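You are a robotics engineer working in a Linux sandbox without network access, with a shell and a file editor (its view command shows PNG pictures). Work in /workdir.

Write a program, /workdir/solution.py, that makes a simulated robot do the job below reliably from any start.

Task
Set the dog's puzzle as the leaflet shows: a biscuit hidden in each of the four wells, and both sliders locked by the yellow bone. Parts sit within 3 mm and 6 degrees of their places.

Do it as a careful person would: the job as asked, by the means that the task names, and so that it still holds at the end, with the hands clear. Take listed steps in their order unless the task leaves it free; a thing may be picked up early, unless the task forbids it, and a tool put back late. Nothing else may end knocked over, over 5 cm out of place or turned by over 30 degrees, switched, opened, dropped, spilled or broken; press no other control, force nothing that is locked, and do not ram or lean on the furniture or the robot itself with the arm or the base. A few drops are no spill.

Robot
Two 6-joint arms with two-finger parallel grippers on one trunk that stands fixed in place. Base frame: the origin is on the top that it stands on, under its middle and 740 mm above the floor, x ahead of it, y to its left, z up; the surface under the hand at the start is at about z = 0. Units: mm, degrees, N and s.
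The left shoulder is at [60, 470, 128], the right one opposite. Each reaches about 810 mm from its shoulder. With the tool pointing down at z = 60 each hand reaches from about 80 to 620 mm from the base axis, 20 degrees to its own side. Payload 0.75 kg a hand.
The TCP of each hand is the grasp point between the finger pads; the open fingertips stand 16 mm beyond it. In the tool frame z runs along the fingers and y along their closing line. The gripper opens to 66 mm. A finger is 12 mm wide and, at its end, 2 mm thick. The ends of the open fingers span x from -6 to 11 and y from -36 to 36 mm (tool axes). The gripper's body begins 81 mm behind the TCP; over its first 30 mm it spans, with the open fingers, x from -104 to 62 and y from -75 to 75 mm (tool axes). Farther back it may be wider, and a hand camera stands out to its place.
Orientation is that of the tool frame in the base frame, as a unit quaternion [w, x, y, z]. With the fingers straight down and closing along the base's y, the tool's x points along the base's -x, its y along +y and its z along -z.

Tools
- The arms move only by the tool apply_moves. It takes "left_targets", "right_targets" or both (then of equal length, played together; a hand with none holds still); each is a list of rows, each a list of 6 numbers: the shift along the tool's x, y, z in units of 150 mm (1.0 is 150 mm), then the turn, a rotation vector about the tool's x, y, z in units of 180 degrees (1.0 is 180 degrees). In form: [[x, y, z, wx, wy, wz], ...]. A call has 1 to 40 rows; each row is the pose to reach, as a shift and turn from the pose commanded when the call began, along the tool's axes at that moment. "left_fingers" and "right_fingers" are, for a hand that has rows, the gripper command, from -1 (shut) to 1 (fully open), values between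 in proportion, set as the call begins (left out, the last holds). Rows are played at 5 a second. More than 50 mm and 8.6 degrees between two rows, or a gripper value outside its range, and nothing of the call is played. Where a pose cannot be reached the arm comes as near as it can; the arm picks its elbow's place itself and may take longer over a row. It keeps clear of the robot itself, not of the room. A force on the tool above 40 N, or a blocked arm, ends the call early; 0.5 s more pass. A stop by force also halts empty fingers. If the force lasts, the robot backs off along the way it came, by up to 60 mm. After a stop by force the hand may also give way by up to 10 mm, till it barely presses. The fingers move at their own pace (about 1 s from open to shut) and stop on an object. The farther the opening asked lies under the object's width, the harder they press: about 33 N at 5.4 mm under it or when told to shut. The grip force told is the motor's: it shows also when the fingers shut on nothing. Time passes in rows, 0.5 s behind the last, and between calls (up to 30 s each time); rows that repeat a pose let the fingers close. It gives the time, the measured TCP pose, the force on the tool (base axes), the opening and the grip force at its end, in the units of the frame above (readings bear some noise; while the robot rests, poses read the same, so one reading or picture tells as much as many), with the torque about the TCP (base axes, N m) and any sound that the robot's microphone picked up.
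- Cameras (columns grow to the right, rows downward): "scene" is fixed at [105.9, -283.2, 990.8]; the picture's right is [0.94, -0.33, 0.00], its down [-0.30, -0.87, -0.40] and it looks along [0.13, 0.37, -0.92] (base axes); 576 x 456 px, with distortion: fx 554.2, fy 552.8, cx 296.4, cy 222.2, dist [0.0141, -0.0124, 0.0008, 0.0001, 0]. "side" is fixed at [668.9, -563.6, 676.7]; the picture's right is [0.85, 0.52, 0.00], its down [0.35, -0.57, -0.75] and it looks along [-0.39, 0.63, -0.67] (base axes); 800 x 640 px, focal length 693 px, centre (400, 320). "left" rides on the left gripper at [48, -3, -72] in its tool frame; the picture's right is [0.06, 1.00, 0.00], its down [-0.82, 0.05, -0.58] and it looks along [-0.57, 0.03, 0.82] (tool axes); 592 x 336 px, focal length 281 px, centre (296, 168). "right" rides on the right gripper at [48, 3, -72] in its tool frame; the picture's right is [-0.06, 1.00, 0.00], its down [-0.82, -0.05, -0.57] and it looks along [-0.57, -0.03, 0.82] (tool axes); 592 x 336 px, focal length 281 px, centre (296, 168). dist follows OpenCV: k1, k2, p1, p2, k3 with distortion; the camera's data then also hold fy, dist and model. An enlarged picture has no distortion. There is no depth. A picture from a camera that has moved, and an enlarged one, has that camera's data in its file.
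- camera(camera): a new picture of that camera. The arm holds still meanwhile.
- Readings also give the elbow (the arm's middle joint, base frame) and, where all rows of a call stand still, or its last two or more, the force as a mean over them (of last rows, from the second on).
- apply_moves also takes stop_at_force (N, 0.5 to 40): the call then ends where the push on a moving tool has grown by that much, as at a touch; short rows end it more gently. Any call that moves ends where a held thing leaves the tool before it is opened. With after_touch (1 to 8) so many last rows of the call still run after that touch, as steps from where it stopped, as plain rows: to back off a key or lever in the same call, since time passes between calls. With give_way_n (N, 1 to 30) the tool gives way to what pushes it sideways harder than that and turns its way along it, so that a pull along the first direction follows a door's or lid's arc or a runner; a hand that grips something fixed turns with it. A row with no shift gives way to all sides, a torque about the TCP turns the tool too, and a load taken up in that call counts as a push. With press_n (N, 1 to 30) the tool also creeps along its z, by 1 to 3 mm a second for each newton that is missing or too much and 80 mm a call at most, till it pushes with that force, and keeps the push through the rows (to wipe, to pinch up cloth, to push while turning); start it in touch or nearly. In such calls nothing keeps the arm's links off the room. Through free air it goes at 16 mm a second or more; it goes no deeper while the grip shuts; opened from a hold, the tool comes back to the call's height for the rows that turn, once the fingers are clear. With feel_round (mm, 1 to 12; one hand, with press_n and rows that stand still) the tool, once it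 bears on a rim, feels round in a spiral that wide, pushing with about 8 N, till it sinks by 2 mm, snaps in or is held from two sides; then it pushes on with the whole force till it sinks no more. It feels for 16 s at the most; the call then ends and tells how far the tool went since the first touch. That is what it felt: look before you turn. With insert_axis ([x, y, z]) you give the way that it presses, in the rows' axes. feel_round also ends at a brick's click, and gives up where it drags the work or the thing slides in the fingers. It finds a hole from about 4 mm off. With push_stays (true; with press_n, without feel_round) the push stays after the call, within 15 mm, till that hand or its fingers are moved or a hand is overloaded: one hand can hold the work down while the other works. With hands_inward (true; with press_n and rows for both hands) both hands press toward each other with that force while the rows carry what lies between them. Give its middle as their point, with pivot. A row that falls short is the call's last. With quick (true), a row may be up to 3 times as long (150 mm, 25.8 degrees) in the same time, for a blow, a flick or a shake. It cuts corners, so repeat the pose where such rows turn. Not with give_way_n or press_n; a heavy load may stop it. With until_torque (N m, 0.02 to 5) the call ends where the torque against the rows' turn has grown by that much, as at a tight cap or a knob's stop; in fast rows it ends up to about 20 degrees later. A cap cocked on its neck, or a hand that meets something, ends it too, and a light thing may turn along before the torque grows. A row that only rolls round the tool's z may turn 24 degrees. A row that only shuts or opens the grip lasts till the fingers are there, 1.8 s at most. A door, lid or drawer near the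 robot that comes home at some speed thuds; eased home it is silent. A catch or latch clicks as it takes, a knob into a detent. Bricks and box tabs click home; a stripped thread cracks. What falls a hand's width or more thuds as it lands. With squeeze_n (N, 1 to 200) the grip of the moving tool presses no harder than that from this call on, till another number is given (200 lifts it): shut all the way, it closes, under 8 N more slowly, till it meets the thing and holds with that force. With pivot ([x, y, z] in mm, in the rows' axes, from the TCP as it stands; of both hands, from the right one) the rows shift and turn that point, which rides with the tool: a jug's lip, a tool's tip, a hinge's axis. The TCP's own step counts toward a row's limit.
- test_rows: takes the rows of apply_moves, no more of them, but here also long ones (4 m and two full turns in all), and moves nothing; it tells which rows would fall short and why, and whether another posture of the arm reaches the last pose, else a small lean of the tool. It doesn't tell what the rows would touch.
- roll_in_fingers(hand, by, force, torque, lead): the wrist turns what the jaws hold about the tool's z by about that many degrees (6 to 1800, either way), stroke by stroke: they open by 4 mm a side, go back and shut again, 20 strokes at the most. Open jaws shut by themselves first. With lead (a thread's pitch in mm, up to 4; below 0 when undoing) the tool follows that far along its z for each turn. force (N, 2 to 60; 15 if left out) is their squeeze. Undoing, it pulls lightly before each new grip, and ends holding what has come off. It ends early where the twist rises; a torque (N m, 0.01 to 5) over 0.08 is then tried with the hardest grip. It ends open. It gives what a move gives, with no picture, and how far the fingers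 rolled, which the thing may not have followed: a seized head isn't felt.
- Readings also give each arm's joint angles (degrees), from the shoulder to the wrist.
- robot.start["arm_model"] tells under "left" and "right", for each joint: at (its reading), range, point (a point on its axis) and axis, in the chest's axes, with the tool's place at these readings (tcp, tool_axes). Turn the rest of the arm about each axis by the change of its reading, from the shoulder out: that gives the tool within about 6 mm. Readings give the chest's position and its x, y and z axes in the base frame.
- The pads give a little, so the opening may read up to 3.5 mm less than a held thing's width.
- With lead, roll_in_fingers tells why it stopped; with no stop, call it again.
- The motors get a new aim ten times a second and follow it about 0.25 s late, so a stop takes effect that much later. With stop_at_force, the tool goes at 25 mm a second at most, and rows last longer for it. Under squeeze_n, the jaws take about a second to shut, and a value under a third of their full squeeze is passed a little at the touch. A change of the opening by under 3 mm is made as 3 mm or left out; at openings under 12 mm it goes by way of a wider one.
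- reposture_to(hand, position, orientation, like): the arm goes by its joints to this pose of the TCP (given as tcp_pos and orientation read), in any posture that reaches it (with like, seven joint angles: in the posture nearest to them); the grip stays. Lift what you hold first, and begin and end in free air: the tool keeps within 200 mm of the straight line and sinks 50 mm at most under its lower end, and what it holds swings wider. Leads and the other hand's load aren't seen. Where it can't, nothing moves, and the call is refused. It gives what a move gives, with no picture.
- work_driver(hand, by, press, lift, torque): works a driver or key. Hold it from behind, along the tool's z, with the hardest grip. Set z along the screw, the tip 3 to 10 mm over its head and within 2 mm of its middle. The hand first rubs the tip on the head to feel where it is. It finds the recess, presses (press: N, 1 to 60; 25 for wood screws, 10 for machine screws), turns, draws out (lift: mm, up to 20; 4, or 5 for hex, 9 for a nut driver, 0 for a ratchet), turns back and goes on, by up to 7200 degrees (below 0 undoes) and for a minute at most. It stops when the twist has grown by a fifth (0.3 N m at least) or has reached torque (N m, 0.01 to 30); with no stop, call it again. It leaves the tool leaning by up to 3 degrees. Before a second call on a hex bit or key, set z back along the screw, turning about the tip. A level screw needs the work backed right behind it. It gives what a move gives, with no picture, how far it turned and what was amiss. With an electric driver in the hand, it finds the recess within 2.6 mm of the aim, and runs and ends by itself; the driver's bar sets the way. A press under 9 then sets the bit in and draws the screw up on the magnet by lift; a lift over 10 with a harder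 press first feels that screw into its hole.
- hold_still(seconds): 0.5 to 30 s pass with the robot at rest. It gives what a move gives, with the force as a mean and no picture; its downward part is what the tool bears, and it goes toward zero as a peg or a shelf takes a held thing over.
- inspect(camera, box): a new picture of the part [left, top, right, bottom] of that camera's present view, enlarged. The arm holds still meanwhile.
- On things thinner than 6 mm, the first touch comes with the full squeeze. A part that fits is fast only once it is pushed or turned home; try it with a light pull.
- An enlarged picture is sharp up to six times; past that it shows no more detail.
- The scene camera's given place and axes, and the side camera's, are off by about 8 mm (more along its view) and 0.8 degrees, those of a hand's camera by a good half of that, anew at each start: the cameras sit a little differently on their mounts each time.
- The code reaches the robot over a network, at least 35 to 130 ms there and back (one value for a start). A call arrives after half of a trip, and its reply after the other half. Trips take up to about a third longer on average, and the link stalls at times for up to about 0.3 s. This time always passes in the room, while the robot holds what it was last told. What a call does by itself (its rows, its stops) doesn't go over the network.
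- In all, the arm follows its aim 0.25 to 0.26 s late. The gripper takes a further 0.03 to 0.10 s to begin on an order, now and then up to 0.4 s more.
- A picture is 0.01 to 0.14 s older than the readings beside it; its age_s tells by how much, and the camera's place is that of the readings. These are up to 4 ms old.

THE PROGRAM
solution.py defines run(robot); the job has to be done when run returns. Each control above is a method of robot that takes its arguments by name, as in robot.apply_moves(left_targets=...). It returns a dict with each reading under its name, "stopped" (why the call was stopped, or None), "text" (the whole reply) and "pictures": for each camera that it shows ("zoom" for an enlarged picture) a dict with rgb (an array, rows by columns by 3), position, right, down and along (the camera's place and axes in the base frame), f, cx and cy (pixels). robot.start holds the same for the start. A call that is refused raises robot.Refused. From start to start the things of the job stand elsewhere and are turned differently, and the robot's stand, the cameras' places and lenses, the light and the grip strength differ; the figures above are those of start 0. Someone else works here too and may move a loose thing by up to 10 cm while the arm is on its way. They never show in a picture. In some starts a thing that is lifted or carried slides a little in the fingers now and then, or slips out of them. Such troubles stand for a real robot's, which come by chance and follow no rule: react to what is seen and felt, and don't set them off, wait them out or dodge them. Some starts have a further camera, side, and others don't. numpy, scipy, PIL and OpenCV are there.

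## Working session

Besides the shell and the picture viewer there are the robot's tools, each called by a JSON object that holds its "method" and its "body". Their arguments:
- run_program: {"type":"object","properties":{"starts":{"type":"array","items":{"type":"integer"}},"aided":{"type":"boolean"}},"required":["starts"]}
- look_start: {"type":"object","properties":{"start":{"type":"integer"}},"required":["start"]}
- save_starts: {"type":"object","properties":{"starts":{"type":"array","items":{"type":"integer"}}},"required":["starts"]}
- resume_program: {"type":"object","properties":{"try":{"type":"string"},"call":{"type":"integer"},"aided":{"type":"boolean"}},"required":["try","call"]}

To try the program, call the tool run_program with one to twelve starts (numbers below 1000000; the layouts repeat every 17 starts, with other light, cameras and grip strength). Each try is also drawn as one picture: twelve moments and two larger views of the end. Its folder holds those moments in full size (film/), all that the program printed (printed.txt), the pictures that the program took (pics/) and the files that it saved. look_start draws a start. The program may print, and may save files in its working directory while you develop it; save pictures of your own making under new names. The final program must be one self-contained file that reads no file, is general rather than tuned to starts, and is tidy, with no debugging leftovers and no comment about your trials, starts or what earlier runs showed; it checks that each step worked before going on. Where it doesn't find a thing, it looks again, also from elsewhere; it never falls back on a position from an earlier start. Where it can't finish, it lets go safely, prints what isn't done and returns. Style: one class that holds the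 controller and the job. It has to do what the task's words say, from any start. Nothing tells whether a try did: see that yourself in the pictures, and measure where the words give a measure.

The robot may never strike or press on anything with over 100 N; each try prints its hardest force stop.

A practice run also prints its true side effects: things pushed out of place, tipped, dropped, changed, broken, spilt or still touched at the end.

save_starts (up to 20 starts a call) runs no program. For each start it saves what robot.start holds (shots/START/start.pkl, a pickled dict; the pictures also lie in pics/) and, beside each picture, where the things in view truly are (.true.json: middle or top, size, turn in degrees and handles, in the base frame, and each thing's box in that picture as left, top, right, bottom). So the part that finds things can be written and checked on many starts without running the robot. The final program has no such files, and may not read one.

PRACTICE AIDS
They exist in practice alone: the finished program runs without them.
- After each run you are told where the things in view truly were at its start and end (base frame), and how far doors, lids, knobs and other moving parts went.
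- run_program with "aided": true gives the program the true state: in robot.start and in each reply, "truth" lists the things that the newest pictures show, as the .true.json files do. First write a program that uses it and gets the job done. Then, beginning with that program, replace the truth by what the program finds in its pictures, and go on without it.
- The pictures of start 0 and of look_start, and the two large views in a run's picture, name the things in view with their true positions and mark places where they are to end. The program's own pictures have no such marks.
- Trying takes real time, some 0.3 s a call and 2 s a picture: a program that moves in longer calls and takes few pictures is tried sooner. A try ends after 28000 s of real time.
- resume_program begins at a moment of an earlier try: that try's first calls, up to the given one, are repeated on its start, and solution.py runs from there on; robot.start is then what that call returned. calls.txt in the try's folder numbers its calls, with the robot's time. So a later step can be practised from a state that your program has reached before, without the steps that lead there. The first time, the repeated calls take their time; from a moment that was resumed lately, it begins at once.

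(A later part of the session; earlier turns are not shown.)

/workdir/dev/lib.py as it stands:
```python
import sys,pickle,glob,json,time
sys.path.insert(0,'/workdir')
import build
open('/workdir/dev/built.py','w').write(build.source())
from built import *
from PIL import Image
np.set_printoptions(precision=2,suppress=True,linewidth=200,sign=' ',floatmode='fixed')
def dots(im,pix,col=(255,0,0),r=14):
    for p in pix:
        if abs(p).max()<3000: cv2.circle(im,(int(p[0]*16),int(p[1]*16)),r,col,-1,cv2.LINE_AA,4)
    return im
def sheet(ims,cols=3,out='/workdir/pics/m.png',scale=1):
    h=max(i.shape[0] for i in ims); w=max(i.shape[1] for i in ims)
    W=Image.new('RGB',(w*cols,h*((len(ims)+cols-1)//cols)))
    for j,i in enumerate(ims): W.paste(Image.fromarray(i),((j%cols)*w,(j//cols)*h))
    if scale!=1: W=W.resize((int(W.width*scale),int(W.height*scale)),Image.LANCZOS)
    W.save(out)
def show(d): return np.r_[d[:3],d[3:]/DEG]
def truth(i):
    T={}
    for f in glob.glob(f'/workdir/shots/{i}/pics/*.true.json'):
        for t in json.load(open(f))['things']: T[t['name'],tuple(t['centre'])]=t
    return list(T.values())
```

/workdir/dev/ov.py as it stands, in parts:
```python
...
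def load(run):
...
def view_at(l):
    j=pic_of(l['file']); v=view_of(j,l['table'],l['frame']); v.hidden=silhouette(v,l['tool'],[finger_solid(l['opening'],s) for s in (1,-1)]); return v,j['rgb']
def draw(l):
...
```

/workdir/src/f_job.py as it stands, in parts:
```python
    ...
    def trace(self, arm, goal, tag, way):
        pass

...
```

{"method": "run_program", "body": {"starts": [73,74,75,76,77,78,79,80,81,82,83,84], "aided": true}}

```text
start 73: the program ran to its end; ended at 707 s after 507 calls; force stops 0; side effects: none; picture: runs/026_start73/film.png
truly, at the start (base frame, mm): dog puzzle board middle [245.0, 10.0, 21.0], turned 137.0 degrees; dog biscuit middle [234.0, 221.0, 8.0], turned -103.0 degrees; dog biscuit middle [253.0, 272.0, 8.0], turned -14.0 degrees; dog biscuit middle [315.0, 250.0, 8.0], turned -86.0 degrees; dog biscuit middle [373.0, 280.0, 8.0], turned 67.0 degrees; blue slider middle [477.0, 101.0, 18.0], turned 114.0 degrees; blue slider middle [299.0, -316.0, 18.0], turned 159.0 degrees; yellow bone block middle [198.0, -230.0, 17.0], turned 177.0 degrees; red round cover middle [479.0, -200.0, 26.0], turned 169.0 degrees; green square cover middle [468.0, 314.0, 20.0], turned -37.0 degrees; leaflet middle [662.0, 50.0, 133.0], turned -82.0 degrees
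truly, at the end (base frame, mm): dog puzzle board middle [245.0, 9.0, 21.0], turned 137.0 degrees; dog biscuit middle [313.0, 0.0, 17.0], turned 28.0 degrees; dog biscuit middle [232.0, 76.0, 17.0], turned -44.0 degrees; dog biscuit middle [176.0, 11.0, 17.0], turned 179.0 degrees; dog biscuit middle [252.0, -59.0, 17.0], turned 27.0 degrees; blue slider middle [313.0, 0.0, 47.0], turned 137.0 degrees; blue slider middle [232.0, 77.0, 47.0], turned 137.0 degrees; yellow bone block middle [273.0, 37.0, 46.0], turned 137.0 degrees; red round cover middle [251.0, -61.0, 55.0], turned -161.0 degrees; green square cover middle [175.0, 12.0, 49.0], turned 137.0 degrees
The puzzle is set.
 507  707.2 END cpu 24

start 74: the program ran to its end; ended at 594 s after 419 calls; force stops 0; side effects: none; picture: runs/026_start74/film.png
truly, at the start (base frame, mm): dog puzzle board middle [235.0, -42.0, 21.0], turned 28.0 degrees; dog biscuit middle [186.0, 129.0, 8.0], turned -64.0 degrees; dog biscuit middle [148.0, 283.0, 8.0], turned -57.0 degrees; dog biscuit middle [322.0, 209.0, 8.0], turned 60.0 degrees; dog biscuit middle [291.0, 309.0, 8.0], turned 67.0 degrees; blue slider middle [438.0, 224.0, 18.0], turned 110.0 degrees; blue slider middle [304.0, -372.0, 18.0], turned 136.0 degrees; yellow bone block middle [493.0, -245.0, 17.0], turned 25.0 degrees; red round cover middle [210.0, -317.0, 26.0], turned -109.0 degrees; green square cover middle [359.0, 300.0, 20.0], turned -30.0 degrees; leaflet middle [640.0, 60.0, 133.0], turned -96.0 degrees
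truly, at the end (base frame, mm): dog puzzle board middle [235.0, -42.0, 21.0], turned 28.0 degrees; dog biscuit middle [205.0, -102.0, 17.0], turned -39.0 degrees; dog biscuit middle [259.0, 24.0, 17.0], turned -168.0 degrees; dog biscuit middle [302.0, -50.0, 17.0], turned 70.0 degrees; dog biscuit middle [168.0, -27.0, 17.0], turned -43.0 degrees; blue slider middle [303.0, -51.0, 47.0], turned 28.0 degrees; blue slider middle [205.0, -104.0, 47.0], turned -152.0 degrees; yellow bone block middle [253.0, -78.0, 46.0], turned -151.0 degrees; red round cover middle [167.0, -27.0, 55.0], turned 51.0 degrees; green square cover middle [259.0, 24.0, 49.0], turned -152.0 degrees
Setback: the biscuit is no longer where it was
The puzzle is set.
 419  593.6 END cpu 26

start 75: the program ran to its end; ended at 676 s after 462 calls; force stops 0; side effects: none; picture: runs/026_start75/film.png
truly, at the start (base frame, mm): dog puzzle board middle [308.0, -64.0, 21.0], turned -180.0 degrees; dog biscuit middle [265.0, 106.0, 8.0], turned -91.0 degrees; dog biscuit middle [206.0, 140.0, 8.0], turned 158.0 degrees; dog biscuit middle [258.0, 166.0, 8.0], turned -132.0 degrees; dog biscuit middle [198.0, 251.0, 8.0], turned 165.0 degrees; blue slider middle [418.0, 126.0, 18.0], turned -173.0 degrees; blue slider middle [283.0, -294.0, 18.0], turned -17.0 degrees; yellow bone block middle [160.0, -241.0, 17.0], turned 74.0 degrees; red round cover middle [380.0, -206.0, 26.0], turned 110.0 degrees; green square cover middle [304.0, 319.0, 20.0], turned 172.0 degrees; leaflet middle [586.0, -111.0, 133.0], turned -97.0 degrees
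truly, at the end (base frame, mm): dog puzzle board middle [305.0, -62.0, 21.0], turned -179.0 degrees; dog biscuit middle [358.0, -108.0, 17.0], turned -120.0 degrees; dog biscuit middle [249.0, -23.0, 17.0], turned 156.0 degrees; dog biscuit middle [254.0, -108.0, 17.0], turned -59.0 degrees; dog biscuit middle [360.0, -20.0, 17.0], turned 151.0 degrees; blue slider middle [248.0, -24.0, 47.0], turned -179.0 degrees; blue slider middle [359.0, -21.0, 47.0], turned 2.0 degrees; yellow bone block middle [303.0, -23.0, 46.0], turned 1.0 degrees; red round cover middle [358.0, -108.0, 55.0], turned 3.0 degrees; green square cover middle [253.0, -108.0, 49.0], turned -179.0 degrees
Setback: the slider is no longer where it was
The puzzle is set.
 462  676.3 END cpu 26

start 76: the program ran to its end; ended at 550 s after 378 calls; force stops 0; side effects: none; picture: runs/026_start76/film.png
truly, at the start (base frame, mm): dog puzzle board middle [219.0, 12.0, 21.0], turned -11.0 degrees; dog biscuit middle [234.0, 201.0, 8.0], turned 77.0 degrees; dog biscuit middle [251.0, 265.0, 8.0], turned -53.0 degrees; dog biscuit middle [325.0, 179.0, 8.0], turned 2.0 degrees; dog biscuit middle [332.0, 294.0, 8.0], turned 102.0 degrees; blue slider middle [462.0, 129.0, 18.0], turned -60.0 degrees; blue slider middle [325.0, -422.0, 18.0], turned -52.0 degrees; yellow bone block middle [292.0, -294.0, 17.0], turned 104.0 degrees; red round cover middle [209.0, -146.0, 26.0], turned 95.0 degrees; green square cover middle [494.0, 214.0, 20.0], turned -106.0 degrees; leaflet middle [632.0, -152.0, 133.0], turned -104.0 degrees
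truly, at the end (base frame, mm): dog puzzle board middle [216.0, 15.0, 21.0], turned -13.0 degrees; dog biscuit middle [276.0, 48.0, 17.0], turned 154.0 degrees; dog biscuit middle [175.0, 71.0, 17.0], turned -85.0 degrees; dog biscuit middle [261.0, -35.0, 17.0], turned -55.0 degrees; dog biscuit middle [154.0, -13.0, 17.0], turned 20.0 degrees; blue slider middle [261.0, -37.0, 47.0], turned -13.0 degrees; blue slider middle [152.0, -11.0, 47.0], turned 167.0 degrees; yellow bone block middle [207.0, -24.0, 46.0], turned -13.0 degrees; red round cover middle [176.0, 71.0, 55.0], turned 111.0 degrees; green square cover middle [276.0, 49.0, 49.0], turned -103.0 degrees
The puzzle is set.
 378  549.8 END cpu 22

start 77: the program ran to its end; ended at 718 s after 539 calls; force stops 0; side effects: none; picture: runs/026_start77/film.png
truly, at the start (base frame, mm): dog puzzle board middle [368.0, -108.0, 21.0], turned -82.0 degrees; dog biscuit middle [175.0, -35.0, 8.0], turned 164.0 degrees; dog biscuit middle [244.0, 60.0, 8.0], turned 101.0 degrees; dog biscuit middle [443.0, 80.0, 8.0], turned -125.0 degrees; dog biscuit middle [336.0, 221.0, 8.0], turned -55.0 degrees; blue slider middle [377.0, 89.0, 18.0], turned 0.0 degrees; blue slider middle [347.0, -320.0, 18.0], turned 90.0 degrees; yellow bone block middle [458.0, -429.0, 17.0], turned -22.0 degrees; red round cover middle [160.0, -248.0, 26.0], turned -90.0 degrees; green square cover middle [357.0, 294.0, 20.0], turned -133.0 degrees; leaflet middle [640.0, -10.0, 133.0], turned -76.0 degrees
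truly, at the end (base frame, mm): dog puzzle board middle [366.0, -113.0, 21.0], turned -80.0 degrees; dog biscuit middle [336.0, -173.0, 17.0], turned -157.0 degrees; dog biscuit middle [317.0, -66.0, 17.0], turned 33.0 degrees; dog biscuit middle [403.0, -53.0, 17.0], turned -147.0 degrees; dog biscuit middle [420.0, -156.0, 17.0], turned 143.0 degrees; blue slider middle [336.0, -175.0, 47.0], turned 100.0 degrees; blue slider middle [317.0, -64.0, 47.0], turned 100.0 degrees; yellow bone block middle [327.0, -121.0, 46.0], turned 100.0 degrees; red round cover middle [402.0, -55.0, 55.0], turned -96.0 degrees; green square cover middle [419.0, -157.0, 49.0], turned 100.0 degrees
Setback: the biscuit is no longer where it was
The puzzle is set.
 539  717.8 END cpu 28

start 78: the program ran to its end; ended at 631 s after 408 calls; force stops 0; side effects: none; picture: runs/026_start78/film.png
truly, at the start (base frame, mm): dog puzzle board middle [217.0, -48.0, 21.0], turned -92.0 degrees; dog biscuit middle [-5.0, 223.0, 8.0], turned 141.0 degrees; dog biscuit middle [141.0, 304.0, 8.0], turned 40.0 degrees; dog biscuit middle [72.0, 88.0, 8.0], turned 164.0 degrees; dog biscuit middle [234.0, 221.0, 8.0], turned 138.0 degrees; blue slider middle [233.0, 134.0, 18.0], turned 179.0 degrees; blue slider middle [108.0, -309.0, 18.0], turned -42.0 degrees; yellow bone block middle [16.0, -172.0, 17.0], turned 152.0 degrees; red round cover middle [284.0, -230.0, 26.0], turned 115.0 degrees; green square cover middle [219.0, 340.0, 20.0], turned 50.0 degrees; leaflet middle [511.0, -137.0, 133.0], turned -86.0 degrees
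truly, at the end (base frame, mm): dog puzzle board middle [216.0, -47.0, 21.0], turned -93.0 degrees; dog biscuit middle [180.0, 12.0, 17.0], turned 140.0 degrees; dog biscuit middle [176.0, -101.0, 17.0], turned -126.0 degrees; dog biscuit middle [259.0, -101.0, 17.0], turned -123.0 degrees; dog biscuit middle [265.0, 4.0, 17.0], turned 131.0 degrees; blue slider middle [174.0, -101.0, 47.0], turned -93.0 degrees; blue slider middle [180.0, 11.0, 47.0], turned -93.0 degrees; yellow bone block middle [176.0, -46.0, 46.0], turned 87.0 degrees; red round cover middle [264.0, 2.0, 55.0], turned 128.0 degrees; green square cover middle [259.0, -100.0, 49.0], turned 87.0 degrees
The puzzle is set.
 408  630.9 END cpu 24

start 79: the program ran to its end; ended at 542 s after 380 calls; force stops 0; side effects: none; picture: runs/026_start79/film.png
truly, at the start (base frame, mm): dog puzzle board middle [285.0, 14.0, 21.0], turned -120.0 degrees; dog biscuit middle [85.0, 170.0, 8.0], turned 136.0 degrees; dog biscuit middle [193.0, 369.0, 8.0], turned -57.0 degrees; dog biscuit middle [194.0, 233.0, 8.0], turned -75.0 degrees; dog biscuit middle [116.0, 240.0, 8.0], turned -156.0 degrees; blue slider middle [340.0, 221.0, 18.0], turned -79.0 degrees; blue slider middle [387.0, -339.0, 18.0], turned 51.0 degrees; yellow bone block middle [253.0, -234.0, 17.0], turned 140.0 degrees; red round cover middle [392.0, -176.0, 26.0], turned 95.0 degrees; green square cover middle [361.0, 305.0, 20.0], turned 160.0 degrees; leaflet middle [562.0, 11.0, 133.0], turned -87.0 degrees
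truly, at the end (base frame, mm): dog puzzle board middle [284.0, 15.0, 21.0], turned -120.0 degrees; dog biscuit middle [349.0, 37.0, 17.0], turned 152.0 degrees; dog biscuit middle [299.0, -53.0, 17.0], turned 153.0 degrees; dog biscuit middle [222.0, -14.0, 17.0], turned -76.0 degrees; dog biscuit middle [277.0, 84.0, 17.0], turned -97.0 degrees; blue slider middle [278.0, 84.0, 47.0], turned 60.0 degrees; blue slider middle [221.0, -13.0, 47.0], turned 60.0 degrees; yellow bone block middle [249.0, 34.0, 46.0], turned -120.0 degrees; red round cover middle [349.0, 37.0, 55.0], turned 109.0 degrees; green square cover middle [297.0, -52.0, 49.0], turned 60.0 degrees
The puzzle is set.
 380  542.0 END cpu 21

start 80: the program ran to its end; ended at 594 s after 438 calls; force stops 0; side effects: none; picture: runs/026_start80/film.png
truly, at the start (base frame, mm): dog puzzle board middle [295.0, 9.0, 21.0], turned -174.0 degrees; dog biscuit middle [180.0, 155.0, 8.0], turned -140.0 degrees; dog biscuit middle [254.0, 339.0, 8.0], turned -41.0 degrees; dog biscuit middle [251.0, 205.0, 8.0], turned -80.0 degrees; dog biscuit middle [289.0, 280.0, 8.0], turned 64.0 degrees; blue slider middle [505.0, 149.0, 18.0], turned -60.0 degrees; blue slider middle [253.0, -388.0, 18.0], turned -45.0 degrees; yellow bone block middle [286.0, -164.0, 17.0], turned 7.0 degrees; red round cover middle [485.0, -65.0, 26.0], turned 178.0 degrees; green square cover middle [416.0, 348.0, 20.0], turned -142.0 degrees; leaflet middle [673.0, -35.0, 133.0], turned -88.0 degrees
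truly, at the end (base frame, mm): dog puzzle board middle [289.0, 11.0, 21.0], turned -174.0 degrees; dog biscuit middle [345.0, -28.0, 17.0], turned -120.0 degrees; dog biscuit middle [231.0, 44.0, 17.0], turned -4.0 degrees; dog biscuit middle [243.0, -41.0, 17.0], turned -99.0 degrees; dog biscuit middle [341.0, 58.0, 17.0], turned 35.0 degrees; blue slider middle [340.0, 57.0, 47.0], turned 6.0 degrees; blue slider middle [229.0, 46.0, 47.0], turned -174.0 degrees; yellow bone block middle [284.0, 50.0, 46.0], turned -174.0 degrees; red round cover middle [346.0, -30.0, 55.0], turned -161.0 degrees; green square cover middle [241.0, -40.0, 49.0], turned -174.0 degrees
Setback: the slider needs another grip
The puzzle is set.
 438  594.4 END cpu 23

start 81: the program ran to its end; ended at 663 s after 484 calls; force stops 0; side effects: none; picture: runs/026_start81/film.png
truly, at the start (base frame, mm): dog puzzle board middle [331.0, -130.0, 21.0], turned -94.0 degrees; dog biscuit middle [212.0, 79.0, 8.0], turned -113.0 degrees; dog biscuit middle [144.0, 50.0, 8.0], turned 153.0 degrees; dog biscuit middle [166.0, -25.0, 8.0], turned 37.0 degrees; dog biscuit middle [250.0, 286.0, 8.0], turned -1.0 degrees; blue slider middle [498.0, 14.0, 18.0], turned 82.0 degrees; blue slider middle [367.0, -310.0, 18.0], turned -156.0 degrees; yellow bone block middle [250.0, -350.0, 17.0], turned 14.0 degrees; red round cover middle [501.0, -265.0, 26.0], turned -178.0 degrees; green square cover middle [365.0, 98.0, 20.0], turned 153.0 degrees; leaflet middle [658.0, -146.0, 133.0], turned -88.0 degrees
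truly, at the end (base frame, mm): dog puzzle board middle [328.0, -132.0, 21.0], turned -93.0 degrees; dog biscuit middle [370.0, -186.0, 17.0], turned -148.0 degrees; dog biscuit middle [285.0, -186.0, 17.0], turned 30.0 degrees; dog biscuit middle [291.0, -74.0, 17.0], turned -110.0 degrees; dog biscuit middle [376.0, -82.0, 17.0], turned -107.0 degrees; blue slider middle [286.0, -186.0, 47.0], turned 88.0 degrees; blue slider middle [291.0, -74.0, 47.0], turned 88.0 degrees; yellow bone block middle [287.0, -130.0, 46.0], turned -93.0 degrees; red round cover middle [375.0, -83.0, 55.0], turned -151.0 degrees; green square cover middle [371.0, -187.0, 49.0], turned 177.0 degrees
Setback: the right hand was stopped: out of reach
The puzzle is set.
 484  662.7 END cpu 26

start 82: the program ran to its end; ended at 565 s after 397 calls; force stops 0; side effects: none; picture: runs/026_start82/film.png
truly, at the start (base frame, mm): dog puzzle board middle [198.0, -43.0, 21.0], turned -68.0 degrees; dog biscuit middle [391.0, -233.0, 8.0], turned 11.0 degrees; dog biscuit middle [299.0, -287.0, 8.0], turned -135.0 degrees; dog biscuit middle [233.0, -246.0, 8.0], turned -146.0 degrees; dog biscuit middle [181.0, -260.0, 8.0], turned 92.0 degrees; blue slider middle [16.0, -127.0, 18.0], turned -115.0 degrees; blue slider middle [145.0, 278.0, 18.0], turned 90.0 degrees; yellow bone block middle [276.0, 218.0, 17.0], turned 164.0 degrees; red round cover middle [21.0, 234.0, 26.0], turned -73.0 degrees; green square cover middle [111.0, -249.0, 20.0], turned -113.0 degrees
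truly, at the end (base frame, mm): dog puzzle board middle [196.0, -40.0, 21.0], turned -70.0 degrees; dog biscuit middle [222.0, 25.0, 17.0], turned 19.0 degrees; dog biscuit middle [256.0, -73.0, 17.0], turned 50.0 degrees; blue slider middle [178.0, -106.0, 47.0], turned -70.0 degrees; blue slider middle [140.0, -1.0, 47.0], turned 110.0 degrees; yellow bone block middle [159.0, -53.0, 46.0], turned 111.0 degrees; red round cover middle [221.0, 26.0, 55.0], turned -39.0 degrees; green square cover middle [257.0, -73.0, 49.0], turned 20.0 degrees
Setback: the bone is no longer where it was
The puzzle is set.
 397  565.0 END cpu 26

start 83: the program ran to its end; ended at 626 s after 456 calls; force stops 0; side effects: none; picture: runs/026_start83/film.png
truly, at the start (base frame, mm): dog puzzle board middle [246.0, 54.0, 21.0], turned -36.0 degrees; dog biscuit middle [222.0, -210.0, 8.0], turned -140.0 degrees; dog biscuit middle [162.0, -281.0, 8.0], turned 70.0 degrees; dog biscuit middle [190.0, -144.0, 8.0], turned 51.0 degrees; dog biscuit middle [58.0, -171.0, 8.0], turned 90.0 degrees; blue slider middle [-30.0, -194.0, 18.0], turned 163.0 degrees; blue slider middle [46.0, 226.0, 18.0], turned 39.0 degrees; yellow bone block middle [261.0, 304.0, 17.0], turned -119.0 degrees; red round cover middle [151.0, 267.0, 26.0], turned 142.0 degrees; green square cover middle [358.0, -135.0, 20.0], turned -100.0 degrees
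truly, at the end (base frame, mm): dog puzzle board middle [246.0, 53.0, 21.0], turned -35.0 degrees; dog biscuit middle [179.0, 53.0, 17.0], turned -154.0 degrees; dog biscuit middle [230.0, 120.0, 17.0], turned 71.0 degrees; dog biscuit middle [268.0, -13.0, 17.0], turned 48.0 degrees; dog biscuit middle [314.0, 60.0, 17.0], turned 99.0 degrees; blue slider middle [269.0, -12.0, 47.0], turned 145.0 degrees; blue slider middle [177.0, 52.0, 47.0], turned 145.0 degrees; yellow bone block middle [222.0, 22.0, 46.0], turned 145.0 degrees; red round cover middle [230.0, 121.0, 55.0], turned -178.0 degrees; green square cover middle [315.0, 60.0, 49.0], turned -125.0 degrees
Setback: the biscuit is no longer where it was
The puzzle is set.
 456  626.1 END cpu 27

start 84: the program ran to its end; ended at 696 s after 463 calls; force stops 0; side effects: none; picture: runs/026_start84/film.png
truly, at the start (base frame, mm): dog puzzle board middle [387.0, 234.0, 21.0], turned -40.0 degrees; dog biscuit middle [320.0, 28.0, 8.0], turned 47.0 degrees; dog biscuit middle [383.0, -62.0, 8.0], turned 52.0 degrees; dog biscuit middle [165.0, -92.0, 8.0], turned 159.0 degrees; dog biscuit middle [7.0, -116.0, 8.0], turned 15.0 degrees; blue slider middle [79.0, -105.0, 18.0], turned -135.0 degrees; blue slider middle [128.0, 210.0, 18.0], turned -107.0 degrees; yellow bone block middle [11.0, 284.0, 17.0], turned 123.0 degrees; red round cover middle [232.0, 29.0, 26.0], turned 85.0 degrees; green square cover middle [1.0, -221.0, 20.0], turned 117.0 degrees
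truly, at the end (base frame, mm): dog puzzle board middle [386.0, 235.0, 21.0], turned -39.0 degrees; dog biscuit middle [404.0, 169.0, 17.0], turned -22.0 degrees; dog biscuit middle [374.0, 303.0, 17.0], turned 84.0 degrees; dog biscuit middle [318.0, 240.0, 17.0], turned 120.0 degrees; dog biscuit middle [455.0, 239.0, 17.0], turned 21.0 degrees; blue slider middle [404.0, 169.0, 47.0], turned -39.0 degrees; blue slider middle [317.0, 240.0, 47.0], turned 141.0 degrees; yellow bone block middle [360.0, 206.0, 46.0], turned -39.0 degrees; red round cover middle [374.0, 304.0, 55.0], turned 47.0 degrees; green square cover middle [454.0, 238.0, 49.0], turned 140.0 degrees
The puzzle is set.
 463  696.2 END cpu 26
```

```bash
cd /workdir/dev && cat > fin.py <<'E'
import glob,re,sys,numpy as np
for d in sorted(glob.glob(f'/workdir/runs/{sys.argv[1]}_start*'),key=lambda d:int(d.split('start')[-1])):
    L=open(d+'/trace.txt').read().splitlines()
    vec=lambda l:[np.array(v.split(),float) for v in re.findall(r'\[(.*?)\]',l)]
    B=next(l for l in L if 'BISC' in l); F=next(l for l in L if 'FINAL' in l)
    print(d.split('/')[-1],'centres',sum('centre from' in l for l in L),'bisc',' '.join('%.1f'%np.hypot(*v[:2]) if np.hypot(*v[:2])<20 else ' ? ' for v in vec(B)),'| parts',' '.join('%.1f'%np.linalg.norm(v) for v in vec(F)),'tilt',max(map(int,re.findall(r'tilt (\d+)',F))),'yaw',max(abs(int(x)) for x in re.findall(r'yaw (\S+)',F)))
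    for l in L:
        if any(k in l for k in ('SETBACK','STOPPED','SHORT','REFUSED','stray','search')) and 'another grip' not in l and 'where it was' not in l: print('   ',l[:230])
E
python3 fin.py 026; grep -v "boardfit\|  fit \|fitbis" ../runs/026_start81/trace.txt | grep -B12 -A8 "SHORT" | cut -c1-200
```

```text
026_start73 centres 7 bisc 0.4 0.3 1.1 0.4 | parts 0.7 1.1 1.5 1.1 1.3 tilt 0 yaw 0
026_start74 centres 1 bisc 1.4 1.5 1.3 1.0 | parts 0.9 0.6 1.0 1.3 1.0 tilt 0 yaw 1
026_start75 centres 2 bisc 1.0 0.2 0.9 0.9 | parts 0.9 1.4 1.6 0.9 1.2 tilt 0 yaw 1
026_start76 centres 0 bisc 1.8 1.5 0.9 1.0 | parts 1.2 0.7 0.0 0.6 1.3 tilt 0 yaw 0
026_start77 centres 2 bisc 0.7 1.6 1.1 0.4 | parts 1.4 0.7 1.1 1.2 1.5 tilt 0 yaw 0
026_start78 centres 1 bisc 1.8 2.9 1.5 0.4 | parts 1.2 1.2 1.1 0.8 1.3 tilt 0 yaw 0
026_start79 centres 0 bisc 1.0 1.0 0.8 1.2 | parts 1.4 0.8 1.0 0.8 1.3 tilt 0 yaw 0
026_start80 centres 2 bisc 1.7 1.7 1.5 1.2 | parts 0.6 1.3 1.1 0.8 1.1 tilt 0 yaw 0
026_start81 centres 2 bisc 0.5 0.7 0.8 1.2 | parts 0.7 1.2 1.0 1.7 0.7 tilt 0 yaw 1
      80  127.6 NOTE SHORT ["row 1 (row 1: the arm can't take that pose from this posture; short by 0.0 mm and 3.0 degrees)"]
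      80  127.6 SETBACK in bring : the right hand was stopped: out of reach 
      88  141.0 NOTE search biscuit
026_start82 centres 1 bisc  ?   ?  0.7 1.0 | parts 0.9 0.8 0.9 1.5 0.1 tilt 0 yaw 1
026_start83 centres 3 bisc 1.7 1.5 0.6 1.3 | parts 0.8 0.8 2.1 0.5 0.9 tilt 0 yaw 0
026_start84 centres 3 bisc 1.2 0.0 0.7 1.0 | parts 1.5 0.5 2.3 0.7 1.3 tilt 0 yaw 1
  56   99.3     board True [0.3 0.4 0.3 0.1 -0.2 -0.0]
  57  101.6       glide 4 miss [0.9 2.6 2.8] stretch 0.79
  60  105.4     settle True 3 calls miss [0.0 0.2 -0.6] [-0.1 0.2 -0.1]
  61  105.4     grip change [0.1 -0.1 3.4 -1.2 -1.9 -0.0] 25.4
  61  105.4     board True [-0.1 -0.2 0.4 0.1 -0.2 0.0]
  69  115.7     settle False 8 calls miss [1.3 0.7 1.9] [1.0 -0.5 0.1]
  70  115.7     grip change [-0.1 -0.0 0.1 -0.0 -0.0 -0.0] 25.4
  70  115.7     board True [0.0 -0.1 0.3 0.1 -0.2 -0.1]
  78  125.6     settle False 8 calls miss [0.3 0.0 1.9] [1.3 -0.7 -0.1]
  79  125.6     grip change [-0.0 0.0 0.1 -0.0 0.0 0.0] 25.4
  79  125.6     board True [-0.3 -0.2 0.3 0.1 -0.2 0.0]
  79  125.6     release at [-3.0 -0.2 1.8] rot [0.6 1.5 0.0] way None lead [-0.3 1.1 0.4 -0.2 0.0 0.6]
  80  127.6 NOTE SHORT ["row 1 (row 1: the arm can't take that pose from this posture; short by 0.0 mm and 3.0 degrees)"]
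  80  127.6 SETBACK in bring : the right hand was stopped: out of reach 
  83  131.5       glide 18 miss [-9.1 -5.5 -15.3] stretch 0.80
  84  132.3 NOTE restated; lead [0.0 -0.3 -0.8 -0.2 0.3 0.3] moved [-2.0 1.0 -0.5 -0.4 -0.1 -0.6]
  85  133.6       glide 18 miss [-0.1 -1.1 -4.2] stretch 0.78
  86  141.0       travel 36 miss [-1.3 2.1 0.5] low 248 stretch 0.64
  88  141.0 SURVEY board [329.2 -131.4 -93.6] leaflet [563.0 -162.0 -87.0 1.3] ['bi[148 52]', 'bi[217 81]', 'bi[257 289]', 'sl[367 -311]', 'sl[502 13]', 'bo[249 -350]', 'ro[502 -268]', 'sq[371 98]']
  88  141.0 NOTE search biscuit
  91  149.1       travel 36 miss [-2.2 0.3 -3.9] low 142 stretch 0.83
```

```bash
cd /workdir/dev && rm -f ../pics/m.png; python3 ov.py 026_start81 56 61 70 79 92; grep -v "boardfit" ../runs/026_start81/trace.txt | awk '$1>=40 && $1<=61 || $1>=91 && $1<=96' | cut -c1-180
```

```text
  41   76.4       fit biscuit share 1.00 n 54 match 0.99 seen 0.90 [0.8 1.3 -0.1 -0.0 0.0 0.0]
  41   76.4   picked span 25.4 grip err [0.2 0.2 -0.9 -0.2 0.1 -0.1]
  42   78.5       glide 18 miss [0.5 -0.1 -4.9] stretch 0.80
  44   89.4       travel 28 miss [0.9 -1.8 -0.6] low 98 stretch 0.84
  45   89.4       fitbis 1 share 0.98 n 79
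  45   89.4     grip change [-0.2 -0.1 0.0 0.0 -0.0 -0.0] 25.4
  45   89.4     board True [-0.9 -0.5 0.3 0.0 -0.1 -0.0]
  46   91.6       travel 14 miss [1.2 -0.7 1.1] low 44 stretch 0.80
  47   92.8       glide 10 miss [-0.0 -0.6 -0.5] stretch 0.80
  47   92.8     settle True 1 calls miss [-0.0 -0.6 -0.5] [0.0 -0.0 -0.2]
  48   92.8       fitbis 1 share 0.89 n 72
  48   92.8     grip change [0.0 0.0 0.2 0.0 0.0 -0.0] 25.4
  48   92.8     board True [-0.3 -0.0 0.3 0.1 -0.2 0.1]
  50   95.4     settle True 2 calls miss [0.6 0.2 0.7] [0.2 -0.0 0.2]
  51   95.4       fitbis 1 share 0.95 n 78
  51   95.4     grip change [-0.1 0.0 0.2 0.0 -0.0 -0.0] 25.4
  51   95.4     board True [-0.1 0.1 0.3 0.1 -0.2 0.0]
  52   96.8     settle True 1 calls miss [0.1 -0.8 0.5] [-0.1 0.0 -0.1]
  53   96.8       fitbis 1 share 0.93 n 76
  53   96.8     grip change [-0.0 0.0 0.1 0.0 -0.0 -0.0] 25.4
  53   96.8     board True [-0.2 -0.3 0.3 0.1 -0.2 -0.0]
  55   99.3     settle True 2 calls miss [-0.2 -0.1 0.2] [-0.1 -0.1 0.1]
  56   99.3       fitbis 1 share 0.88 n 72
  56   99.3     grip change [-0.0 0.0 0.1 0.0 -0.0 -0.0] 25.4
  56   99.3     board True [0.3 0.4 0.3 0.1 -0.2 -0.0]
  57  101.6       glide 4 miss [0.9 2.6 2.8] stretch 0.79
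  60  105.4     settle True 3 calls miss [0.0 0.2 -0.6] [-0.1 0.2 -0.1]
  61  105.4       fitbis 1 share 0.26 n 21
  61  105.4       fitbis 42 share 0.96 n 79
  61  105.4     grip change [0.1 -0.1 3.4 -1.2 -1.9 -0.0] 25.4
  61  105.4     board True [-0.1 -0.2 0.4 0.1 -0.2 0.0]
  91  149.1       travel 36 miss [-2.2 0.3 -3.9] low 142 stretch 0.83
  93  151.2     board True [0.5 0.2 0.1 -0.0 0.1 -0.1]
  93  151.2   INSPECT biscuit share 1.00 n 40 hug 0.00 afloat 0 [-1.4 -2.0 0.0 0.0 0.0 -0.0] true [-1.4 -2.0 -0.0] tilt 0 yaw -0
  93  151.2 NOTE centre from [-1.4 -2.0]
  95  153.6       travel 36 miss [-1.9 -2.1 -3.7] low 95 stretch 0.80
  96  153.6     board True [-0.2 -0.0 0.2 -0.1 0.1 0.1]Traceback (most recent call last):
  File "/workdir/dev/ov.py", line 34, in <module>
    else: ims.append(draw(L[int(a)]))
                          ~^^^^^^^^
KeyError: 92
```

```bash
cd /workdir/dev && rm -f ../pics/m.png; python3 - <<'E'
from ov import *
L,m=load('026_start81')
ims=[]
for c in (56,61,70,79):
    im=draw(L[c]); v,raw=view_at(L[c])
    ims.append(cv2.resize(np.vstack([raw[130:330,170:420],im[130:330,170:420]]),None,fx=1.5,fy=1.5,interpolation=cv2.INTER_CUBIC))
sheet(ims,4)
E
ls ../pics/m.png
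```

```text
../pics/m.png
```

View /workdir/pics/m.png

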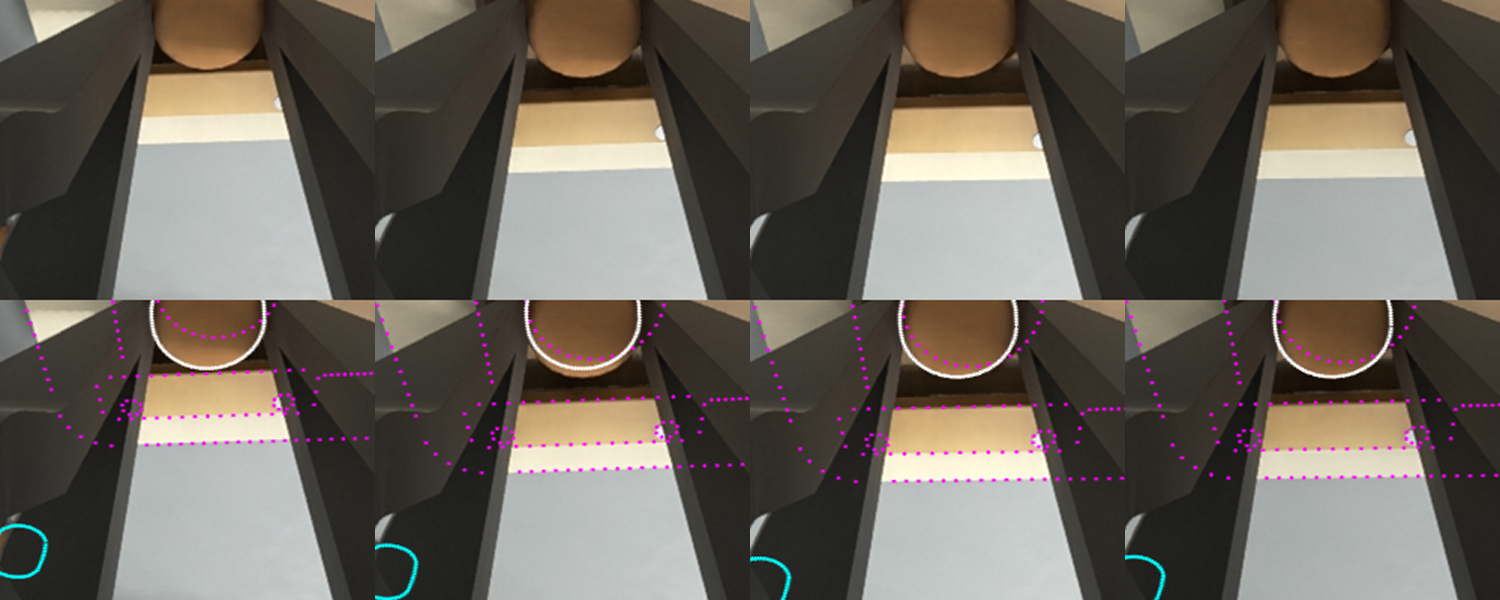

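```bash
cd /workdir/runs && for f in 024_start2 019_start5 024_start7; do grep -v "boardfit\|  fit \|fitbis" $f/trace.txt | grep -A4 "STOPPED\|NOTE SHORT" | cut -c1-170 | head -24; echo; done
```

```text
 215  330.2 STOPPED stopped in row 2 (right hand): the force on the tool passed its limit at 40 N (the readings are from after the stop); the commanded pose is now the me
 215  330.2 SETBACK in settle : the right hand was stopped: stopped in row 2 (right hand): the force on the tool passed its limit at 40 N (the readings are from after the
 217  332.4       glide 18 miss [3.1 5.4 3.4] stretch 0.85
 218  333.2 NOTE restated; lead [0.1 -0.2 -0.4 -0.2 -0.2 0.1] moved [2.5 -0.7 4.4 -0.0 0.6 -0.1]
 218  333.2 NOTE centre from [-0.7 2.5]
--
 235  359.6 STOPPED stopped in row 3 (right hand): the force on the tool passed its limit at 46 N (the readings are from after the stop); the commanded pose is now the me
 235  359.6 SETBACK in settle : the right hand was stopped: stopped in row 3 (right hand): the force on the tool passed its limit at 46 N (the readings are from after the
 238  362.8       glide 18 miss [1.0 2.4 7.2] stretch 0.84
 239  363.6 NOTE restated; lead [0.2 -0.2 -0.2 0.0 -0.2 -0.1] moved [-3.9 0.0 3.2 -0.1 -0.3 0.2]
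 239  363.6 NOTE centre from [-0.7 2.5]
--
 256  387.4 STOPPED stopped in row 3 (right hand): the force on the tool passed its limit at 42 N (the readings are from after the stop); the commanded pose is now the me
 256  387.4 SETBACK in settle : the right hand was stopped: stopped in row 3 (right hand): the force on the tool passed its limit at 42 N (the readings are from after the
 258  389.8       glide 18 miss [-1.1 -1.6 1.4] stretch 0.86
 259  390.6 NOTE restated; lead [-0.0 -0.1 -0.1 0.0 -0.1 -0.2] moved [0.5 -0.4 6.0 -0.0 0.3 -0.1]
 259  390.6 NOTE centre from [-0.7 2.5]
--
 271  406.1 STOPPED stopped in row 3 (right hand): the force on the tool passed its limit at 42 N (the readings are from after the stop); the commanded pose is now the me
 271  406.1 SETBACK in settle : the right hand was stopped: stopped in row 3 (right hand): the force on the tool passed its limit at 42 N (the readings are from after the
 273  408.4       glide 18 miss [0.4 0.8 7.3] stretch 0.85
 274  409.2 NOTE restated; lead [0.0 -0.1 -0.2 0.0 0.1 0.2] moved [-0.2 -0.1 4.4 0.1 -0.1 -0.0]
 274  409.2 PLAN slider left [-2 227] -> [-56 -40]  yaw 135 lean 10 cost 1.7

 344  528.6 STOPPED stopped in row 3 (right hand): the force on the tool passed its limit at 41 N (the readings are from after the stop); the commanded pose is now the me
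 344  528.6 SETBACK in glide : the right hand was stopped: stopped in row 3 (right hand): the force on the tool passed its limit at 41 N (the readings are from after the 
 346  531.0       glide 18 miss [-0.3 -2.1 -6.7] stretch 0.79
 348  532.9       glide 18 miss [-1.1 -1.7 -8.8] stretch 0.79
 349  537.3       travel 36 miss [5.0 -1.2 -9.0] low 238 stretch 0.64

  61  114.4 NOTE SHORT ["row 8 (row 8: the arm would meet the robot's body; short by 5.0 mm and 1.0 degrees)"]
  61  114.4 SETBACK in travel : the right hand was stopped: out of reach 
  63  115.2 NOTE restated; lead [-0.0 -1.0 0.4 -0.2 -0.9 0.0] moved [0.0 0.0 0.0 0.0 0.0 0.0]
  63  115.2 PLAN biscuit right [-144 -379] -> [-52 46]  yaw 75 lean 0 cost 1.6
  65  117.7 NOTE SHORT ["row 1 (row 1: the arm would meet the robot's body; short by 5.0 mm and 3.0 degrees)"]
  65  117.7 SETBACK in travel : the right hand was stopped: out of reach 
  67  118.5 NOTE restated; lead [-0.0 -1.0 0.4 -0.2 -0.9 0.0] moved [0.0 0.0 0.0 0.0 0.0 0.0]
  67  118.5 PLAN biscuit right [-144 -379] -> [-52 46]  yaw 60 lean 0 cost 1.9
  69  121.0 NOTE SHORT ["row 1 (row 1: the arm would meet the robot's body; short by 5.0 mm and 4.0 degrees)"]
  69  121.0 SETBACK in travel : the right hand was stopped: out of reach 
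  71  121.8 NOTE restated; lead [-0.0 -1.0 0.4 -0.2 -0.9 0.0] moved [0.0 0.0 0.0 0.0 0.0 0.0]
  71  121.8 PLAN biscuit right [-144 -379] -> [56 -40]  yaw 120 lean 0 cost 2.1
  73  125.4       travel 36 miss [-0.2 0.1 -1.1] low 81 stretch 0.44
--
  82  153.3 NOTE SHORT ["row 11 (row 11: the arm would meet the robot's body; short by 4.0 mm and 1.0 degrees)"]
  82  153.3 SETBACK in travel : the right hand was stopped: out of reach 
  84  154.2 NOTE restated; lead [0.0 -0.6 0.2 -0.1 -0.8 -0.0] moved [0.0 0.0 0.0 0.0 0.0 0.0]
  84  154.2 PLAN biscuit right [-145 -380] -> [-52 46]  yaw 240 lean 0 cost 2.0
  86  162.4       travel 36 miss [-3.1 2.8 -2.8] low 79 stretch 0.46
--
 177  310.1 NOTE SHORT ["row 39 (row 39: the arm would meet the robot's body; short by 18.0 mm and 5.0 degrees)"]
 177  310.1 SETBACK in travel : the right hand was stopped: out of reach 
 179  310.9 NOTE restated; lead [1.0 -0.1 0.4 -0.2 -0.9 0.9] moved [0.0 0.0 0.0 0.0 0.0 0.0]
 179  310.9 PLAN biscuit right [-145 -380] -> [-52 46]  yaw 120 lean 0 cost 1.9
```

```bash
cd /workdir/runs && grep -m1 STOPPED 024_start2/trace.txt | cut -c1-900; ls 026_start81; sed -n 78,86p 026_start81/calls.txt
```

```text
 215  330.2 STOPPED stopped in row 2 (right hand): the force on the tool passed its limit at 40 N (the readings are from after the stop); the commanded pose is now the measured one | t: 330.2 / left_tcp_pos: [255.1, 509.6, 268.9] / left_orientation: [-0.016, -0.062, 0.998, 0.028] / left_ft_force: [-0.7, 0.0, -0.4] / left_moment: [0.03, 0.02, -0.02] / left_width: 66.1 / left_gripper_force: 0.0 / left_joint angles: [-8.1, -28.7, 0.0, 109.4, -3.4, 100.9, -1.7] / left_elbow: [-31.0, 456.9, 420.1] / right_tcp_pos: [285.2, -23.3, 52.7] / right_orientation: [-0.032, 0.999, 0.018, -0.002] / right_ft_force: [-0.3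, -1.9, 2.5] / right_moment: [-0.09, 0.06, 0.05] / right_width: 0.4 / right_gripper_force: 0.6 / right_joint angles: [62.4, 31.3, 0.0, 78.4, 2.2, 67.1, -120.5] / right_elbow: [156.0, -286.9, 352.9] / right 
calls.txt
film
film.png
looks.pkl
pics
printed.txt
solution.py
trace.txt
78 125.6 s apply_moves
79 125.7 s camera
80 127.6 s apply_moves
81 129.1 s apply_moves
82 129.9 s apply_moves
83 131.5 s apply_moves
84 132.3 s reposture_to
85 133.6 s apply_moves
86 141.0 s apply_moves
```

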